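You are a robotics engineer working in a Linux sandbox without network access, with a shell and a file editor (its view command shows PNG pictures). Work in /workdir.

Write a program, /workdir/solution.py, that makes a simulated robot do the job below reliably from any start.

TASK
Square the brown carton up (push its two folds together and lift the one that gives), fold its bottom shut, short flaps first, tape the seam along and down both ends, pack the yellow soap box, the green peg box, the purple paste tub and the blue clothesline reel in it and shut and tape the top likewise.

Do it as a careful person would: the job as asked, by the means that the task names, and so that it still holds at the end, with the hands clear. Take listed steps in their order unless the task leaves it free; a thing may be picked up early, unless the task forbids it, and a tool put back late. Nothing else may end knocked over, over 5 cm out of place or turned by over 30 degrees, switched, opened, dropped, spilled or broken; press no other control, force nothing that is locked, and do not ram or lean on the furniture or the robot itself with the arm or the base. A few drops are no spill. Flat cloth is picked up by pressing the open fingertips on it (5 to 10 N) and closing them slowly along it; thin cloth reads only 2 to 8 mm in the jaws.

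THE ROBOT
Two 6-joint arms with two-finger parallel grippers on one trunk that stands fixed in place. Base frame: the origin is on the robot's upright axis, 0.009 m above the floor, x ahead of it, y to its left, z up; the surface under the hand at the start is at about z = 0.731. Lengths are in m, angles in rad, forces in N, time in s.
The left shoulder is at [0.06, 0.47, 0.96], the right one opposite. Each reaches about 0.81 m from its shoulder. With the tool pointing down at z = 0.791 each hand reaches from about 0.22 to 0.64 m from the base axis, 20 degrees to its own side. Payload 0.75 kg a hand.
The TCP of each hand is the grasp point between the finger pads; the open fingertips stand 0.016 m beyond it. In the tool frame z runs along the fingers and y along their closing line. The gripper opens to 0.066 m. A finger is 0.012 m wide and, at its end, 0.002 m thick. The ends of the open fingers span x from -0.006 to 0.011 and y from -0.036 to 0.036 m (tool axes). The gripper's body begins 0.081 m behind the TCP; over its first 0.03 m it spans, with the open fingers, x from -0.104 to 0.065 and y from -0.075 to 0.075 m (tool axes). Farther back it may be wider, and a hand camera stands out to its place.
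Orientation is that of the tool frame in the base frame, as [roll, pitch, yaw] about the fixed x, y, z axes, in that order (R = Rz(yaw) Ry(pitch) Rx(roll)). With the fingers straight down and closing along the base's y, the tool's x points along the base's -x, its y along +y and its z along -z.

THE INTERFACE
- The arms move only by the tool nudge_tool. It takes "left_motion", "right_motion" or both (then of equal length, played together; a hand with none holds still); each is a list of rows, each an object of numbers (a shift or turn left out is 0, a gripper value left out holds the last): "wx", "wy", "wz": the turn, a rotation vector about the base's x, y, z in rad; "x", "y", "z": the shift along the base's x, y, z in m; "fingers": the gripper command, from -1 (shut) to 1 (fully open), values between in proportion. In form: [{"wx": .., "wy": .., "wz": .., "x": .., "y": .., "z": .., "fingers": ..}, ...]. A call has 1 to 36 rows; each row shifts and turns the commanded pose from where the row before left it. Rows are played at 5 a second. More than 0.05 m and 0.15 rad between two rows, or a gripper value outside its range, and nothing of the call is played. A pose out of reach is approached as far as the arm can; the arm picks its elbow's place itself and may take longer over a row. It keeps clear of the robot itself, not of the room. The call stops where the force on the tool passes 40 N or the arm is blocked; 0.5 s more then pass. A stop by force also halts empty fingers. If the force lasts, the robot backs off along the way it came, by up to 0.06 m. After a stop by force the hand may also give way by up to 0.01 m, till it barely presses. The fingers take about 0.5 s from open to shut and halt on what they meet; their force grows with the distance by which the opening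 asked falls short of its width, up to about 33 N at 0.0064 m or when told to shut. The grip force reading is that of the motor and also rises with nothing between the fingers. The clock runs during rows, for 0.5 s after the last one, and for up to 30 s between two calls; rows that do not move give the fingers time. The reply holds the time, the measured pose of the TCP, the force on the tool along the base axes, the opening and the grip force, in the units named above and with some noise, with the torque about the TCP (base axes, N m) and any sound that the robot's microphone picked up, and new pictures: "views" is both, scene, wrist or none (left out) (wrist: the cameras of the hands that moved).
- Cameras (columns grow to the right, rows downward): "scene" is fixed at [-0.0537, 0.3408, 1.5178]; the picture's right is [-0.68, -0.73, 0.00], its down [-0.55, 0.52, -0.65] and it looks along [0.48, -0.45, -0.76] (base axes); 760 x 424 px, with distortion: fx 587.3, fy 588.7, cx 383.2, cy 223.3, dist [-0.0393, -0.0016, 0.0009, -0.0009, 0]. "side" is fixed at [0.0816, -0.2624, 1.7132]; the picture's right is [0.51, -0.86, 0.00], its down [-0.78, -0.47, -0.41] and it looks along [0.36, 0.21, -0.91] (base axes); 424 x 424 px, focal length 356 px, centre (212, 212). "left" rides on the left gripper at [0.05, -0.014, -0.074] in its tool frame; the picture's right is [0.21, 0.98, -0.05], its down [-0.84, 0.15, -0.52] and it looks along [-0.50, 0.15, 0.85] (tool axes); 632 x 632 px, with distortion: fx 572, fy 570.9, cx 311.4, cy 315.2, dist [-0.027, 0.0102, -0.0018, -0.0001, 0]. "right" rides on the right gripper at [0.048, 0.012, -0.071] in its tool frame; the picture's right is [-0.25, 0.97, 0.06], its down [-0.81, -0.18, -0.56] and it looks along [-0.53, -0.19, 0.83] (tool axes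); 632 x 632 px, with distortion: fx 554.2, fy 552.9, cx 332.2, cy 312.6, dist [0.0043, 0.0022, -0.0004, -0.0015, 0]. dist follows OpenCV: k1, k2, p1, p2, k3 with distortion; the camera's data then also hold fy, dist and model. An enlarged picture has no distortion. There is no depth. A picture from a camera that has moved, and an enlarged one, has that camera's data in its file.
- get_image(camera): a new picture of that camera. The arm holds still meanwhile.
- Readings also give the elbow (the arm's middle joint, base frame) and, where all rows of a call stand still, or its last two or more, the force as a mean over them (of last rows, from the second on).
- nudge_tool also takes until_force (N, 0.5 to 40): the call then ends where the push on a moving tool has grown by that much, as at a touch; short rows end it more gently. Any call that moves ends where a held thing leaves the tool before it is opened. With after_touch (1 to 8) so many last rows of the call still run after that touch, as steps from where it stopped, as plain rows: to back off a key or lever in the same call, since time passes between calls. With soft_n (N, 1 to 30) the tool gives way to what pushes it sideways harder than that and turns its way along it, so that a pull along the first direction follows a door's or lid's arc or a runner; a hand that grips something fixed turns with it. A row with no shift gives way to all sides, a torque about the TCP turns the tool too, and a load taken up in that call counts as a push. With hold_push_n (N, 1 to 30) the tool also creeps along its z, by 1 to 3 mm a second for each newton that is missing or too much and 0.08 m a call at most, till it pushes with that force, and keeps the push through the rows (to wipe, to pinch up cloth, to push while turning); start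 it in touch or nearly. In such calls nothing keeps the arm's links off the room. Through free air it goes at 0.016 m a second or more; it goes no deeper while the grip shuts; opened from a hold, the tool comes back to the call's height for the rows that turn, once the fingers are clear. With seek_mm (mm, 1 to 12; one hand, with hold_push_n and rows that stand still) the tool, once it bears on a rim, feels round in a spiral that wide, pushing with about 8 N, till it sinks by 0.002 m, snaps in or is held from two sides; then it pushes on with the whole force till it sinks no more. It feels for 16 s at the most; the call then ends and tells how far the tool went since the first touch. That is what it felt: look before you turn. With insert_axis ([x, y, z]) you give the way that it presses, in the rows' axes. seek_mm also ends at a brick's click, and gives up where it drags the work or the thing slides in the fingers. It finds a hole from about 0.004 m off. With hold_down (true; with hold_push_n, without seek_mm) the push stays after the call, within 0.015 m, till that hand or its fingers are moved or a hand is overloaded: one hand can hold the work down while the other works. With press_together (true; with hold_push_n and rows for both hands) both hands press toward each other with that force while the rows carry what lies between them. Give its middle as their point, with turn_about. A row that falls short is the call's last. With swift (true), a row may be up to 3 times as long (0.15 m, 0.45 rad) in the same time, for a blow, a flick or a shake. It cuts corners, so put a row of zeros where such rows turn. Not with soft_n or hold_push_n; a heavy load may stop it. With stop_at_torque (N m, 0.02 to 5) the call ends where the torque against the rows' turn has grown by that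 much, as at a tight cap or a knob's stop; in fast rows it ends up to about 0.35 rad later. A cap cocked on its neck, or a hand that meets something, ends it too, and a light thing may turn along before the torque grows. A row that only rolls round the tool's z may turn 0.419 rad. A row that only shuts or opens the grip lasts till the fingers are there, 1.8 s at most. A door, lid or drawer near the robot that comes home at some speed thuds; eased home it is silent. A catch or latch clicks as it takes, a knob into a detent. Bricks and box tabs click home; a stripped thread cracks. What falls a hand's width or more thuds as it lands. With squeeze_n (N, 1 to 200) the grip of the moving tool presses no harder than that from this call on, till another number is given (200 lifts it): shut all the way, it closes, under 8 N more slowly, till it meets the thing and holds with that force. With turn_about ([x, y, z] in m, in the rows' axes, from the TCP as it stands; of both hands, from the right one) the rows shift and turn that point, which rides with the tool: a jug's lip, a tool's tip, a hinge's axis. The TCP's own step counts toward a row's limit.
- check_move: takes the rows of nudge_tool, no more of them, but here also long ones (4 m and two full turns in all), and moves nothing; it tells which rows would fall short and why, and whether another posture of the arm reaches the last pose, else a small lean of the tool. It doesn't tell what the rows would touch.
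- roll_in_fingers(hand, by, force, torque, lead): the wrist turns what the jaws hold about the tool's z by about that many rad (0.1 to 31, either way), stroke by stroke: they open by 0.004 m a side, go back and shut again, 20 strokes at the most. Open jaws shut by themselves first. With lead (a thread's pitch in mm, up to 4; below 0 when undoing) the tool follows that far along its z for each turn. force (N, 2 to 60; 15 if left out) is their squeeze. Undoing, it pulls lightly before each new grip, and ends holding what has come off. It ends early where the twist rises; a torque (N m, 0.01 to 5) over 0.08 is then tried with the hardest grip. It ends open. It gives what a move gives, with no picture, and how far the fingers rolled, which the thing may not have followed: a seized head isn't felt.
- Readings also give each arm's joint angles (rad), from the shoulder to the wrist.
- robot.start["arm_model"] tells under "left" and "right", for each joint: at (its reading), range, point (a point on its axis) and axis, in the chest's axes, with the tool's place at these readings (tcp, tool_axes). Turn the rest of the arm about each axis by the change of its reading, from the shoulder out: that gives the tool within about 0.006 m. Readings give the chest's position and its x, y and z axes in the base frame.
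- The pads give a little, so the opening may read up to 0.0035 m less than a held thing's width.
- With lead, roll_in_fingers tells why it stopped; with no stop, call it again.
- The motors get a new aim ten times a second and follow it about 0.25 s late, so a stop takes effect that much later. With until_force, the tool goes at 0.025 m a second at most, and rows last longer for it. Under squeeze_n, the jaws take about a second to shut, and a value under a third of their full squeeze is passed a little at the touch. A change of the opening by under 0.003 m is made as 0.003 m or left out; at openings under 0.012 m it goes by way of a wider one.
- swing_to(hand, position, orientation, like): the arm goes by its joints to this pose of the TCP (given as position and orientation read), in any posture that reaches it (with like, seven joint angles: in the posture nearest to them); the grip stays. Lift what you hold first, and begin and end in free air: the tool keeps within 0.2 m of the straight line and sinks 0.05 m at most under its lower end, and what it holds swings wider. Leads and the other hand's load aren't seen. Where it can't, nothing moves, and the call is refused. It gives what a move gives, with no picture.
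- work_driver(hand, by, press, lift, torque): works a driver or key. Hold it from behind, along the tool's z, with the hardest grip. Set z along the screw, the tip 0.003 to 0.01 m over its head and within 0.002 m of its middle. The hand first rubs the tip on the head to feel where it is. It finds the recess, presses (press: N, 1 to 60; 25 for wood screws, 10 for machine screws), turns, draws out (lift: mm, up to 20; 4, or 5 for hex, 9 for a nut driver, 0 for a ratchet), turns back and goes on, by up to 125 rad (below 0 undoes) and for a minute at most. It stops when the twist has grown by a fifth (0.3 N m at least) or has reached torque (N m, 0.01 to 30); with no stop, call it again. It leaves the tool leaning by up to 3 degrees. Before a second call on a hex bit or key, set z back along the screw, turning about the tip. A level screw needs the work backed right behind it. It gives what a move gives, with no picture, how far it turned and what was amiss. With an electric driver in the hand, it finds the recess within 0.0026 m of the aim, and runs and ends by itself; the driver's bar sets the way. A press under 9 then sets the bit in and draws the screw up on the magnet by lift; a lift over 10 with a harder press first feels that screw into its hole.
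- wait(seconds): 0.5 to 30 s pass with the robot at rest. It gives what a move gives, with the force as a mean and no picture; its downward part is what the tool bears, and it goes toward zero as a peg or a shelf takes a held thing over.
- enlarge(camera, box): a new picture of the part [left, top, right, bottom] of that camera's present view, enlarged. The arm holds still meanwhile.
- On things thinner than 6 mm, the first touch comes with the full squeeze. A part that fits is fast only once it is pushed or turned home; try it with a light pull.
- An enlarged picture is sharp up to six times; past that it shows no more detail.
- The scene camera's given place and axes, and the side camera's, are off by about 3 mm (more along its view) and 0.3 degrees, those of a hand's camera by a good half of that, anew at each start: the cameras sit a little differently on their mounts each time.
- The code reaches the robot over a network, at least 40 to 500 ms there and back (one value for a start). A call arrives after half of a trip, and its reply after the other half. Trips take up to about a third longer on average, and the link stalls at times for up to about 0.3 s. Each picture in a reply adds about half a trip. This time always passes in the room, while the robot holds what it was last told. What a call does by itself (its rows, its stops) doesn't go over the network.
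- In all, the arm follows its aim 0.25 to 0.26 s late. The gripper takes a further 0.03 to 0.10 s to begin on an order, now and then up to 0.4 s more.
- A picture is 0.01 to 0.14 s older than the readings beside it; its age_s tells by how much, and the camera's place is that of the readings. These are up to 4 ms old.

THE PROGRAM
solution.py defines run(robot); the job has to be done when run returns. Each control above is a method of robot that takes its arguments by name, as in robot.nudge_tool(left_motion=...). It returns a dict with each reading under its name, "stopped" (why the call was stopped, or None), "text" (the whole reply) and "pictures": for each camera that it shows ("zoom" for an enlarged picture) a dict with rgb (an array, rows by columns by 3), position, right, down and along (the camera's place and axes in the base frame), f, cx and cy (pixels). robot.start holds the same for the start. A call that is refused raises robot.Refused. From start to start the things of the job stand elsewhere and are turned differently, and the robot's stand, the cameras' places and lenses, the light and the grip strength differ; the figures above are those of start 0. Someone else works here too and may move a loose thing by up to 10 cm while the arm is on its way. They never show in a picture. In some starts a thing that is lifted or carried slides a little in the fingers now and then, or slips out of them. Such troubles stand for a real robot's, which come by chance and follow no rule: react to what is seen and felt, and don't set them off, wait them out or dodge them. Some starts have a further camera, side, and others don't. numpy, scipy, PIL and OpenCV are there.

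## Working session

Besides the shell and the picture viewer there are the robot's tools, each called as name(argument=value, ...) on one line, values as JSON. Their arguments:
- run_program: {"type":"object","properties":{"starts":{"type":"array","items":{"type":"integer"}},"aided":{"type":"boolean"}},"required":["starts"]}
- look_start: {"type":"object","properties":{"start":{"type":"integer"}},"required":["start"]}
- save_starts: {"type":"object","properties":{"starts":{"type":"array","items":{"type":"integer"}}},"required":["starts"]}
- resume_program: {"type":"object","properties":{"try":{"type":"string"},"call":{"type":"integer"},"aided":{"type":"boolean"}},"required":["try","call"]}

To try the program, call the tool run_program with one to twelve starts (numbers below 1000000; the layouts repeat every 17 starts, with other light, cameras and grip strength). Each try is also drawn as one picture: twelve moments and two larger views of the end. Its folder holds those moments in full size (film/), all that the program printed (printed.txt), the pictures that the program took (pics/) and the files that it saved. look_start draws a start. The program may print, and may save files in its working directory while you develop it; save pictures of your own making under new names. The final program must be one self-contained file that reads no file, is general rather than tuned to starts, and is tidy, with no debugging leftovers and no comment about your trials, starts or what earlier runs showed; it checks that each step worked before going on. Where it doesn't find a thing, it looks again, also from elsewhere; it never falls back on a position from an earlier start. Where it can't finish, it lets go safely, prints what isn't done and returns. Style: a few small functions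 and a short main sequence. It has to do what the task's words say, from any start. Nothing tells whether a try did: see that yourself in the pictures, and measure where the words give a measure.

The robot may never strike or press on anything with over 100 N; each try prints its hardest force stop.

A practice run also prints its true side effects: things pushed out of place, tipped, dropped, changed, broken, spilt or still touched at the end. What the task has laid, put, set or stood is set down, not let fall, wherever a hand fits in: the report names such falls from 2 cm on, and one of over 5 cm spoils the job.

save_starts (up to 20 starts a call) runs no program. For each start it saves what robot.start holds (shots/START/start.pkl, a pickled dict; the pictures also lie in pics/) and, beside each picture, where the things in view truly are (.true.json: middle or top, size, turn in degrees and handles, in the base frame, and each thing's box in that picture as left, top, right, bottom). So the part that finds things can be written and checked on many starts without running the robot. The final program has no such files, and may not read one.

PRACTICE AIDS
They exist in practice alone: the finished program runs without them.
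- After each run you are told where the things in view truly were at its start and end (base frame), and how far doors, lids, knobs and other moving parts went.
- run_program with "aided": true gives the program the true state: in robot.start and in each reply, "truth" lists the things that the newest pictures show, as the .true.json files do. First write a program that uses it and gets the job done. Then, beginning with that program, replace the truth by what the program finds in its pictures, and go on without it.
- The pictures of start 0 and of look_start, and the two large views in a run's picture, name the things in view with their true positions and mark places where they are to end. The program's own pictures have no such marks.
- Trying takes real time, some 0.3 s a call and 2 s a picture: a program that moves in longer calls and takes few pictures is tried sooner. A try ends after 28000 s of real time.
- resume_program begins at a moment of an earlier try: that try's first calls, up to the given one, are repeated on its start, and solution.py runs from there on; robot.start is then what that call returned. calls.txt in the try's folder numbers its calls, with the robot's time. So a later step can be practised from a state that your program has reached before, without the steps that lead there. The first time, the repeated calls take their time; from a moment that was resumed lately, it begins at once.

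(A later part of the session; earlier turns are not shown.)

resume_program(try="066_start5", call=175, aided=true)

```text
start 5: the program ran to its end; ended at 642 s after 102 calls; force stops 0; side effects: none; picture: runs/069_start5/film.png
truly, at the start (base frame, m): brown carton middle [0.429, -0.085, 0.744], turned -92.0 degrees; yellow soap box middle [0.455, 0.213, 0.772], turned 85.0 degrees; brown carton inside top [0.385, -0.084, 0.831], turned -92.0 degrees; green peg box middle [0.558, 0.206, 0.774], turned -37.0 degrees; purple paste tub middle [0.629, 0.265, 0.774], turned 51.0 degrees; blue clothesline reel middle [0.656, 0.163, 0.774], turned 21.0 degrees; goods board middle [0.553, 0.207, 0.749], turned -85.0 degrees; brown carton left bottom flap middle [0.341, -0.047, 0.751], turned to 0.0 degrees (shut 90.0, open 0.0); brown carton front bottom flap middle [0.336, -0.082, 0.744], turned to 0.0 degrees (shut 90.0, open 0.0); brown carton back bottom flap middle [0.329, -0.252, 0.754], turned to 0.0 degrees (shut 90.0, open 0.0); brown carton left wall middle [0.431, -0.05, 0.751], turned to 2.0 degrees (shut 90.0, open 0.0); brown carton right bottom flap middle [0.332, -0.287, 0.747], turned to -0.0 degrees (shut 90.0, open 0.0); brown carton back wall middle [0.423, -0.255, 0.754], turned to 178.0 degrees (shut 90.0, open 0.0); brown carton left top flap middle [0.52, -0.054, 0.751], turned to 0.0 degrees (shut 90.0, open 0.0); brown carton front top flap middle [0.523, -0.089, 0.744], turned to 0.0 degrees (shut 90.0, open 0.0); brown carton back top flap middle [0.517, -0.259, 0.754], turned to 0.0 degrees (shut 90.0, open 0.0)
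truly, at the end (base frame, m): brown carton middle [0.466, -0.181, 0.795], turned -73.0 degrees; yellow soap box middle [0.455, 0.213, 0.772], turned 85.0 degrees; brown carton inside top [0.383, -0.207, 0.75], turned -73.0 degrees; green peg box middle [0.558, 0.206, 0.774], turned -37.0 degrees; purple paste tub middle [0.629, 0.265, 0.774], turned 51.0 degrees; blue clothesline reel middle [0.656, 0.163, 0.774], turned 21.0 degrees; brown carton right top flap middle [0.421, -0.327, 0.885], turned to 0.0 degrees (shut 90.0, open 0.0); brown carton left top flap middle [0.348, -0.094, 0.885], turned to -0.0 degrees (shut 90.0, open 0.0); brown carton right wall middle [0.421, -0.327, 0.795], turned to 87.8 degrees (shut 90.0, open 0.0); brown carton left wall middle [0.348, -0.094, 0.795], turned to 87.8 degrees (shut 90.0, open 0.0); brown carton right bottom flap middle [0.406, -0.286, 0.749], turned to 90.6 degrees (shut 90.0, open 0.0); brown carton front top flap middle [0.465, -0.182, 0.889], turned to 1.3 degrees (shut 90.0, open 0.0); brown carton left bottom flap middle [0.362, -0.135, 0.748], turned to 89.9 degrees (shut 90.0, open 0.0); brown carton back top flap middle [0.303, -0.239, 0.889], turned to 0.2 degrees (shut 90.0, open 0.0); brown carton back wall middle [0.302, -0.239, 0.795], turned to 92.2 degrees (shut 90.0, open 0.0); brown carton back bottom flap middle [0.344, -0.227, 0.744], turned to 90.2 degrees (shut 90.0, open 0.0)
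truly, parts that move: brown carton left bottom flap turns from 90 (shut) to 0 (open) degrees: 0 at the start, 0 to 90 on the way, 89.9 at the end; brown carton front bottom flap turns from 90 (shut) to 0 (open) degrees: 0 at the start, 0 to 90.3 on the way, 90.2 at the end; brown carton back bottom flap turns from 90 (shut) to 0 (open) degrees: 0 at the start, 0 to 90.3 on the way, 90.2 at the end; brown carton left wall turns from 90 (shut) to 0 (open) degrees: 2 at the start, 2 to 87.8 on the way, 87.8 at the end; brown carton right bottom flap turns from 90 (shut) to 0 (open) degrees: -0 at the start, -0 to 94.4 on the way, 90.6 at the end; brown carton back wall turns from 90 (shut) to 0 (open) degrees: 178 at the start, 92.2 to 178 on the way, 92.2 at the end; brown carton left top flap turns from 90 (shut) to 0 (open) degrees: 0 at the start, 0 to 0 on the way, -0 at the end; brown carton front top flap turns from 90 (shut) to 0 (open) degrees: 0 at the start, 0 to 2.5 on the way, 1.3 at the end
   176 free a 87.7 [ 384 -200  879] yaw20 tilt0 B: f90 b90 l90 r94 T: f2 l-0 r0 | l[-2 68 11] P[  0   0 -10] r[ -11 -146   30] P[0 0 0]
193       roller [  -2. -136.  -38.] e 76 alpha 37 twist 5.1 w 0.0224 F [-5. -6. -7.]
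196       roller [   5. -138.    1.] e 75 alpha 37 twist 6.5 w 0.0224 F [ 1. -4. -8.]
onward [0] 0.0
200 air      roller [   9. -120.   29.] e 78 alpha 39 twist 2.8 w 0.0218 F [-3. -1. -7.]
[202] rip 203       roller [  11. -115.   15.] e 78 alpha 39 twist 2.5 w 0.0218 F [1. 1. 2.]
sink 0.00212418874198661
[204] rip [205] rip 206       roller [  7. -49.  15.] e 81 alpha 39 twist 3.3 w 0.0218 F [-3. -3. -1.]
[209] rip [210] rip [211] rip 212       roller [ 9. 60. 15.] e 84 alpha 39 twist 2.2 w 0.0218 F [-2. -3. -2.]
   213 top a 87.7 [ 385 -199  879] yaw20 tilt0 B: f90 b90 l90 r94 T: b0 l-0 | l[122 219 106] P[0 0 0] r[ 21  49 208] P[-1  0 -4]
onward [7] 2.54
[220] rip, rip 222       roller [  2. 112.  15.] e 63 alpha 38 twist 3.0 w 0.0218 F [-3. -5. -5.]
225 round      roller [ 12. 134.   9.] e 35 alpha 37 twist 2.5 w 0.0218 F [ -5. -11.  -6.]
[226] rip 228       roller [  7. 129.   9.] e 37 alpha 36 twist 1.3 w 0.0216 F [ 1. 13.  3.]
[229] rip [230] rip 231       roller [ -3. 134. -52.] e 39 alpha 34 twist -0.6 w 0.0218 F [-0.  8.  0.]
[232] snap    234 last a 87.8 [ 386 -199  879] yaw20 tilt0 B: f90 b90 l90 r94 T: b0 l-0 | l[68 89 14] P[  0   0 -16] r[ 26 243 137] P[0 0 0]
   248 taped a 87.8 [ 385 -199  879] yaw20 tilt0 B: f90 b90 l90 T: l-0 r0 | l[187 243 102] P[0 0 0] r[-104 -444  -85] P[0 0 0]
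   277  a 87.8 [ 384 -210  795] yaw17 tilt0 B: b90 l90 r91 T: f1 b0 l-0 r0 | l[ -0 154  65] P[0 0 0] r[  12 -148   61] P[0 0 0]
```

```bash
cd /workdir && dev/m 2 .5 '*_left.png' '*_right.png'
```

```text
(no output)
```

View /workdir/pics/a.png

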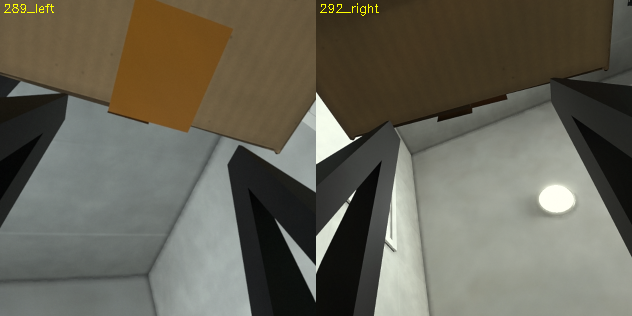

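```bash
cd /workdir && cat dev/core.py
```

```text
import itertools

import cv2
import numpy as np
from scipy import ndimage, optimize
from scipy.spatial.transform import Rotation

# ---------------------------------------------------------------- geometry

X, Y, Z = np.eye(3)
HANDS = ('left', 'right')


class Failed(Exception):
    """A step could not be done or did not work."""


def vec(*values):
    return np.array(values, float)


def unit(v):
    return np.asarray(v, float) / np.linalg.norm(v, axis=-1, keepdims=True)


def shorten(v, length):
    return v * length / max(length, np.linalg.norm(v))


def rot(axis, degrees):
    return Rotation.from_rotvec(unit(axis) * np.radians(degrees)).as_matrix()


def rotvec(R):
    return Rotation.from_matrix(R).as_rotvec()


def pose(p=(0, 0, 0), R=np.eye(3)):
    """4 x 4 transforms from positions and rotations."""
    T = np.zeros(np.broadcast_shapes(np.shape(p)[:-1], np.shape(R)[:-2]) + (4, 4))
    T[..., :3, :3], T[..., :3, 3], T[..., 3, 3] = R, p, 1
    return T


def place(T, points):
    return np.asarray(points, float) @ T[:3, :3].T + T[:3, 3]


def aim(azimuth, down, roll=0):
    """Tool axes with the fingers toward `azimuth` and `down` degrees below level; at roll 0 its x is underneath."""
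    return rot(Z, azimuth) @ rot(Y, 90 + down) @ rot(Z, roll)


def tip_at(p, R):
    """The tool pose that has the fingertips at p."""
    return pose(np.asarray(p, float) - .016 * R[:, 2], R)


def blend(A, B, s):
    """Poses at the fractions s of the straight way from A to B."""
    s = np.asarray(s, float)[:, None]
    turn = Rotation.from_rotvec(s * rotvec(B[:3, :3] @ A[:3, :3].T)).as_matrix()
    return pose(A[:3, 3] + s * (B[:3, 3] - A[:3, 3]), turn @ A[:3, :3])


def block(T, low, high):
    """An obstacle: the box between two corners, given in the frame T."""
    return T @ pose((vec(*low) + high) / 2), (vec(*high) - low) / 2


def block_distance(points, blocks):
    """Signed distance from each point to the nearest block."""
    best = np.full(points.shape[:-1], 1.)
    for T, half in blocks:
        d = np.abs((points - T[:3, 3]) @ T[:3, :3]) - half
        best = np.minimum(best, np.linalg.norm(np.maximum(d, 0), axis=-1) + np.minimum(d.max(-1), 0))
    return best


# ---------------------------------------------------------------- arms

UPPER, FORE, HAND, CRANK = .3058, .3, .1998, .1966
LIMITS = np.array([[-3., -1.78, .12, -3., -1.79, -3.], [3., 1.19, 3.05, 3., 2.15, 3.]])
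FRICTION = vec(.005, .0085, .0085, .0016, .0025, .004)
SOFTNESS = vec(.0125, .006, .006, .0125, .0125, .035)
PALM = np.array([[x, y, -.098, .021] for x in (-.012, .012) for y in (-.056, -.02, .02, .056)]
                + [[x, y, -.09, .012] for x in (-.018, .018) for y in (-.068, .068)]
                + [[-.092, 0, -.112, .033], [-.05, 0, -.125, .025], [0, 0, -.135, .038], [0, 0, -.17, .036]])
FINGER = np.array([[0, .002, .011, .005], [0, .005, -.002, .009], [0, .007, -.02, .014],
                   [-.015, .009, -.043, .016], [.015, .009, -.043, .016], [0, .008, -.068, .02]])


def turn_about(axis, angles):
    return Rotation.from_rotvec(np.reshape(angles, (-1, 1)) * axis).as_matrix().reshape(np.shape(angles) + (3, 3))


class Arm:
    """Kinematics, droop and outline of one arm, and where it was last sent."""

    def __init__(self, name):
        self.name = name
        self.side = 1 if name == 'left' else -1
        self.shoulder = vec(.06, .47 * self.side, .96)
        self.signs = vec(-self.side, 1, 1, -self.side, 1, -self.side)
        self.q = self.sent = self.sure = None
        self.offset, self.lead = np.zeros(6), np.zeros(6)
        self.opening, self.push, self.push_at = .066, np.zeros(3), .016 * Z
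        self.load, self.mass, self.mass_at = np.zeros((0, 4)), 0., np.zeros(3)

    def links(self, q):
        """Tool pose, elbow and wrist at the joint angles q."""
        base = turn_about(Z, q[..., 0])
        elbow = self.shoulder + UPPER * (base @ turn_about(Y, q[..., 1] + CRANK))[..., 2]
        fore = base @ turn_about(Y, q[..., 1] + q[..., 2])
        wrist = elbow + FORE * fore[..., 2]
        R = fore @ turn_about(Z, q[..., 3]) @ turn_about(Y, q[..., 4]) @ turn_about(Z, q[..., 5])
        return pose(wrist + HAND * R[..., 2], R), elbow, wrist

    def tool(self, q=None):
        return self.links(self.q if q is None else q)[0]

    def postures(self, T):
        """Both wrist postures for each tool pose; NaN where it is out of reach."""
        d = T[..., :3, 3] - HAND * T[..., :3, 2] - self.shoulder
        r = np.linalg.norm(d, axis=-1)
        near = np.clip(r, .1, UPPER + FORE - .004)
        waist, slope = np.arctan2(d[..., 1], d[..., 0]), np.arccos(d[..., 2] / r)
        upper = slope - np.arccos((UPPER ** 2 + near ** 2 - FORE ** 2) / (2 * UPPER * near)) - CRANK
        fore = slope + np.arccos((FORE ** 2 + near ** 2 - UPPER ** 2) / (2 * FORE * near))
        M = np.swapaxes(turn_about(Z, waist) @ turn_about(Y, fore), -1, -2) @ T[..., :3, :3]
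        bend = np.where(r == near, np.arccos(np.clip(M[..., 2, 2], -1, 1)), np.nan)
        return np.stack([np.stack([waist, upper, fore - upper, np.arctan2(s * M[..., 1, 2], s * M[..., 0, 2]), s * bend,
                                   np.arctan2(s * M[..., 2, 1], -s * M[..., 2, 0])], -1) for s in (1, -1)], -2)

    def trace(self, poses, q):
        """The joint path that follows the poses without a jump from q on, or None."""
        options = self.postures(poses)
        if np.isnan(options).any():
            return None
        path = []
        for pair in options:
            steps = (pair - q + np.pi) % (2 * np.pi) - np.pi
            q = q + steps[np.argmin(np.abs(steps).sum(1))]
            path.append(q)
        path = np.array(path)
        return path if (path > LIMITS[0]).all() and (path < LIMITS[1]).all() else None

    def droop(self, q):
        """How far the soft joints yield to the weight of the arm and its load, and to its push."""
        T, elbow, wrist = self.links(q + 1e-5 * np.eye(7, 6))
        own = .027 * elbow[:, 2] + .033 * wrist[:, 2] + .007 * T[:, 2, 2]
        work = 9.81 * self.mass * T[:, 2] @ np.r_[self.mass_at, 1] + T[:, :3] @ np.r_[self.push_at, 1] @ self.push
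        return ((own[6] - own[:6]) + SOFTNESS * (work[6] - work[:6])) / 1e-5

    def give(self):
        """The matrix of how far the point of push yields to a newton."""
        points = self.tool(self.q + 1e-5 * np.eye(7, 6))[:, :3] @ np.r_[self.push_at, 1]
        J = (points[:6] - points[6]).T / 1e-5
        return J * SOFTNESS @ J.T

    def balls(self, q, opening=None):
        """Centres and radii of balls that cover the fingers, the hand, its load and the arm."""
        half = (self.opening if opening is None else opening) / 2
        fingers = [(FINGER + [0, half, 0, 0]) * [1, s, 1, 1] for s in (1, -1)]
        local = np.vstack(fingers + [PALM, [[.052, -.013 * self.side, -.078, .016]], self.load])
        T, elbow, wrist = self.links(np.atleast_2d(q))
        centres = np.einsum('nij,kj->nki', T[:, :3, :3], local[:, :3]) + T[:, None, :3, 3]
        s = np.linspace(0, 1, 7)[:, None]
        limbs = [wrist[:, None] * (1 - s) + elbow[:, None] * s, elbow[:, None] * (1 - s[1:4]) + self.shoulder * s[1:4]]
        return np.concatenate([centres] + limbs, 1), np.r_[local[:, 3], np.full(10, .04)]


def gap(balls, blocks, other=None):
    """Least clearance, at each point of a path, from the blocks and from the other arm's balls."""
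    centres, radii = balls
    least = (block_distance(centres, blocks) - radii).min(1)
    if other is not None:
        apart = np.linalg.norm(centres[:, :, None] - other[0][:, None], axis=-1) - radii[:, None] - other[1]
        least = np.minimum(least, apart.min((1, 2)) - .01)
    return least


def fine(strokes):
    """Cuts the hands' equally long lists of poses into short steps; also gives the indices of the corners."""
    out = {hand: [poses[0][None]] for hand, poses in strokes.items()}
    corners = [0]
    for i in range(1, len(next(iter(strokes.values())))):
        size = max(max(np.linalg.norm(s[i][:3, 3] - s[i - 1][:3, 3]) / .012,
                       np.linalg.norm(rotvec(s[i][:3, :3] @ s[i - 1][:3, :3].T)) / .06) for s in strokes.values())
        n = int(size) + 1
        for hand, s in strokes.items():
            out[hand].append(blend(s[i - 1], s[i], np.arange(1, n + 1) / n))
        corners.append(corners[-1] + n)
    return {hand: np.concatenate(parts) for hand, parts in out.items()}, corners


class Motion:
    """Plans and plays the motions of both arms."""

    def __init__(self, robot):
        self.robot = robot
        self.reply = robot.start
        self.arms = {hand: Arm(hand) for hand in HANDS}
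        self.random = np.random.default_rng(0)
        for hand in HANDS:
            self.resync(hand)

    def call(self, name, **arguments):
        reply = getattr(self.robot, name)(**arguments)
        if 'left_position' in reply:
            self.reply = reply
        return reply

    def reading(self, hand):
        return pose(self.reply[hand + '_position'], Rotation.from_euler('xyz', self.reply[hand + '_orientation']).as_matrix())

    def joints(self, hand):
        """The true joint angles: the readings corrected by the motors' offsets."""
        arm = self.arms[hand]
        return np.delete(self.reply[hand + '_joint angles'], 2) * arm.signs + arm.offset

    def measured(self, hand):
        return self.arms[hand].tool(self.joints(hand))

    def force(self, hand):
        return vec(*self.reply[hand + '_ft_force'])

    def width(self, hand):
        return self.reply[hand + '_grip_width']

    def tool(self, hand):
        return self.arms[hand].tool()

    def other(self, hand):
        arm = self.arms[HANDS[hand == 'left']]
        return arm.balls(arm.q)

    def resync(self, hand):
        """After a stop the arm's command is what holds it where it was measured."""
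        arm = self.arms[hand]
        arm.q, arm.lead, arm.push = self.joints(hand), np.zeros(6), np.zeros(3)
        arm.sent, arm.sure = arm.tool(arm.q - arm.offset - arm.droop(arm.q)), False

    def swing(self, hand, q):
        """Sends an arm in free air outright to a nearby posture. False if that was refused or stopped."""
        arm = self.arms[hand]
        motors = q - arm.offset - arm.droop(q)
        T = arm.tool(motors)
        try:
            reply = self.call('swing_to', hand=hand, position=T[:3, 3].tolist(),
                              orientation=Rotation.from_matrix(T[:3, :3]).as_euler('xyz').tolist(),
                              like=np.insert(motors * arm.signs, 2, 0).tolist())
        except self.robot.Refused:
            return False
        arm.q, arm.sent, arm.lead, arm.sure = q, T, np.zeros(6), True
        if reply['stopped']:
            self.resync(hand)
        return arm.sure

    def play(self, paths, corners=None, speed=.2, grip=None, push=None, **options):
        """Plays equally long joint paths, leading them by the joints' droop and friction. False if it was stopped."""
        cost = 1e-6
        for hand, path in paths.items():
            T = self.arms[hand].tool(path)
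            turn = np.linalg.norm(rotvec(T[1:, :3, :3] @ np.swapaxes(T[:-1, :3, :3], 1, 2)), axis=1)
            shift = np.linalg.norm(np.diff(T[:, :3, 3], axis=0), axis=1)
            cost = np.maximum(cost, np.max([shift / min(speed / 5, .034), turn / min(speed * 1.2, .1),
                                            np.abs(np.diff(path, axis=0)).max(1) / .12], 0))
        pushes = {hand: (self.arms[hand].push, (push or {}).get(hand, self.arms[hand].push)) for hand in paths}
        cost = np.maximum(cost, max(np.linalg.norm(b - a) for a, b in pushes.values()) / 2.5 / len(cost))
        clock = np.r_[0, np.cumsum(cost)]
        marks = clock[[0, -1] if corners is None else corners]
        ticks = np.concatenate([np.linspace(a, b, int(b - a) + 2)[1:] for a, b in zip(marks, marks[1:])])
        for part in np.array_split(ticks, (len(ticks) + 35) // 36):
            rows = {hand + '_motion': [] for hand in paths}
            for (hand, path), tick in itertools.product(paths.items(), part):
                self.arms[hand].push = np.average(pushes[hand], 0, (clock[-1] - tick, tick))
                q = np.array([np.interp(tick, clock, joint) for joint in path.T])
                rows[hand + '_motion'].append(self.row(hand, q, (grip or {}).get(hand)))
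            reply = self.call('nudge_tool', **rows, **options)
            if reply['stopped'] or 'out of reach' in reply['text']:
                for hand in paths:
                    self.resync(hand)
                return False
        return True

    def row(self, hand, q, opening):
        """The row of nudge_tool that takes the arm on to q."""
        arm = self.arms[hand]
        arm.lead = np.clip(arm.lead + .7 * (q - arm.q), -FRICTION, FRICTION)
        T = arm.tool(q - arm.offset - arm.droop(q) + arm.lead)
        shift, turn = shorten(T[:3, 3] - arm.sent[:3, 3], .049), shorten(rotvec(T[:3, :3] @ arm.sent[:3, :3].T), .149)
        row = dict(zip(('x', 'y', 'z', 'wx', 'wy', 'wz'), map(float, np.r_[shift, turn])))
        arm.q, arm.sent = q, pose(arm.sent[:3, 3] + shift, Rotation.from_rotvec(turn).as_matrix() @ arm.sent[:3, :3])
        if opening is not None:
            arm.opening, row['fingers'] = opening, float(np.clip(opening / .033 - 1, -1, 1))
        return row

    def move(self, strokes, speed=.12, **options):
        """Straight moves through the given poses, both hands in step. False if it was stopped."""
        count = max(map(len, strokes.values()))
        poses, corners = fine({hand: [self.tool(hand), *s] + [s[-1]] * (count - len(s)) for hand, s in strokes.items()})
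        paths = {hand: self.arms[hand].trace(poses[hand], self.arms[hand].q) for hand in poses}
        if any(path is None for path in paths.values()):
            raise Failed('a pose is out of reach')
        return self.play(paths, corners, speed, **options)

    def press(self, push, **options):
        """Changes the forces with which the hands push where they stand."""
        return self.move({hand: [self.tool(hand)] for hand in push}, push=push, **options)

    def lag(self, hand):
        """From where the point of push is to where it should be."""
        at = self.arms[hand].push_at
        return place(self.tool(hand), at) - place(self.measured(hand), at)

    def follow(self, strokes, limit=8., speed=.06, bear=np.zeros(3), **options):
        """Moves pose by pose with the force `bear`, and across it with a limited push that makes up for the lag."""
        across = np.eye(3) - np.outer(bear, bear) / max(bear @ bear, 1e-9)
        for i in range(max(map(len, strokes.values()))):
            push = {}
            for hand in strokes:
                arm = self.arms[hand]
                more = np.linalg.solve(arm.give() + .0012 * np.eye(3), across @ self.lag(hand))
                push[hand] = bear + shorten(across @ (arm.push + more), limit)
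            if not self.move({hand: [s[min(i, len(s) - 1)]] for hand, s in strokes.items()}, speed, push=push, **options):
                return False
        return True

    def grip(self, openings, **options):
        rows = {hand + '_motion': [self.row(hand, self.arms[hand].q, w) for _ in range(3)] for hand, w in openings.items()}
        if self.call('nudge_tool', **rows, **options)['stopped']:
            for hand in openings:
                self.arms[hand].sure = False

    def choose(self, hand, candidates, blocks, opening=None, other=None, enough=.025, from_here=False):
        """Of (cost, stroke) pairs, the stroke that the arm follows best; gives its cost, poses and joint path."""
        arm, best = self.arms[hand], (np.inf, None, None)
        for cost, stroke in sorted(candidates, key=lambda c: c[0]):
            if cost >= best[0]:
                break
            poses = fine({hand: [arm.tool()] * from_here + stroke})[0][hand]
            for q in [arm.q] if from_here else arm.postures(poses[0]):
                path = arm.trace(poses, q)
                if path is None:
                    continue
                total = (cost + 20 * max(0, .15 - np.min([path - LIMITS[0], LIMITS[1] - path]))
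                         + 4 * max(0, np.abs(np.diff(path, axis=0)).max(initial=0) - .2) + .05 * np.abs(q - arm.q).max()
                         + 20 * max(0, .3 - np.abs(path[:, 4]).min())
                         + 100 * max(0, np.linalg.norm(arm.links(path)[2] - arm.shoulder, axis=1).max() - .58))
                if total < best[0]:
                    total += 200 * max(0, enough - gap(arm.balls(path, opening), blocks, other).min())
                if total < best[0]:
                    best = total, stroke, path
        return best

    def route(self, hand, goal, blocks):
        """A joint path to the posture `goal` that keeps clear of the blocks and of the other arm."""
        arm, other = self.arms[hand], self.other(hand)
        ends = np.array([arm.q, goal])
        spare = gap(arm.balls(ends), blocks, other)

        def line(a, b):
            return np.linspace(a, b, int(np.max(np.abs(b - a) / vec(.03, .03, .04, .08, .08, .1))) + 2)

        def free(a, b):
            path = line(a, b)
            away = np.abs((path[:, None] - ends) * vec(1, 1, 1, .4, .4, .4)).max(2)
            needed = np.minimum(.03, (spare - .003 + .06 * away).min(1))
            return all((gap(arm.balls(path[k::4]), blocks, other) > needed[k::4]).all() for k in (0, 2, 1, 3) if k < len(path))

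        trees = [[(arm.q,)], [(goal,)]]
        chain = (arm.q, goal) if free(arm.q, goal) else None
        for attempt in range(1500):
            if chain:
                return np.concatenate([line(a, b) for a, b in zip(chain, chain[1:])])
            grown, far = trees[attempt % 2], trees[1 - attempt % 2]
            q = ends[0] + np.repeat(self.random.random(2), 3) * (ends[1] - ends[0]) - vec(0, .3, .1, 0, 0, 0)
            q = np.clip(q + self.random.normal(size=6) * vec(.2, .2, .2, .3, .4, .3) * min(2.5, .5 + attempt / 80), *LIMITS)
            branch = min(grown, key=lambda b: np.linalg.norm(b[-1] - q) + .3 * len(b))
            q = next((p for p in (q, (q + 2 * branch[-1]) / 3) if free(branch[-1], p)), None)
            if q is not None:
                grown.append(branch + (q,))
                twig = min(far, key=lambda b: np.linalg.norm(b[-1] - q))
                if free(q, twig[-1]):
                    chain = (grown[-1] + twig[::-1])[::-1 if attempt % 2 else 1]
        raise Failed(f'the {hand} arm finds no free way')

    def travel(self, hand, goal, blocks, speed=.2):
        """Takes the arm through free air to the posture `goal`; it swings by its joints where the wrist is straight."""
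        arm = self.arms[hand]

        def cover(part):
            if abs(part[0, 4]) < .15 and all(self.swing(hand, q) for q in part[::-8][::-1]):
                return True
            return self.play({hand: np.vstack([arm.q, part[np.abs(part - arm.q).sum(1).argmin():]])}, speed=speed)

        for _ in range(3):
            path = self.route(hand, goal, blocks)
            parts = np.split(path, np.flatnonzero(np.diff(np.abs(path[:, 4]) < .15)) + 1)
            if all(map(cover, parts)) and np.abs(self.joints(hand) - goal).max() < .8:
                if not arm.sure:
                    self.swing(hand, goal)
                return
            self.resync(hand)
        raise Failed(f'the {hand} arm does not get to its place')
```

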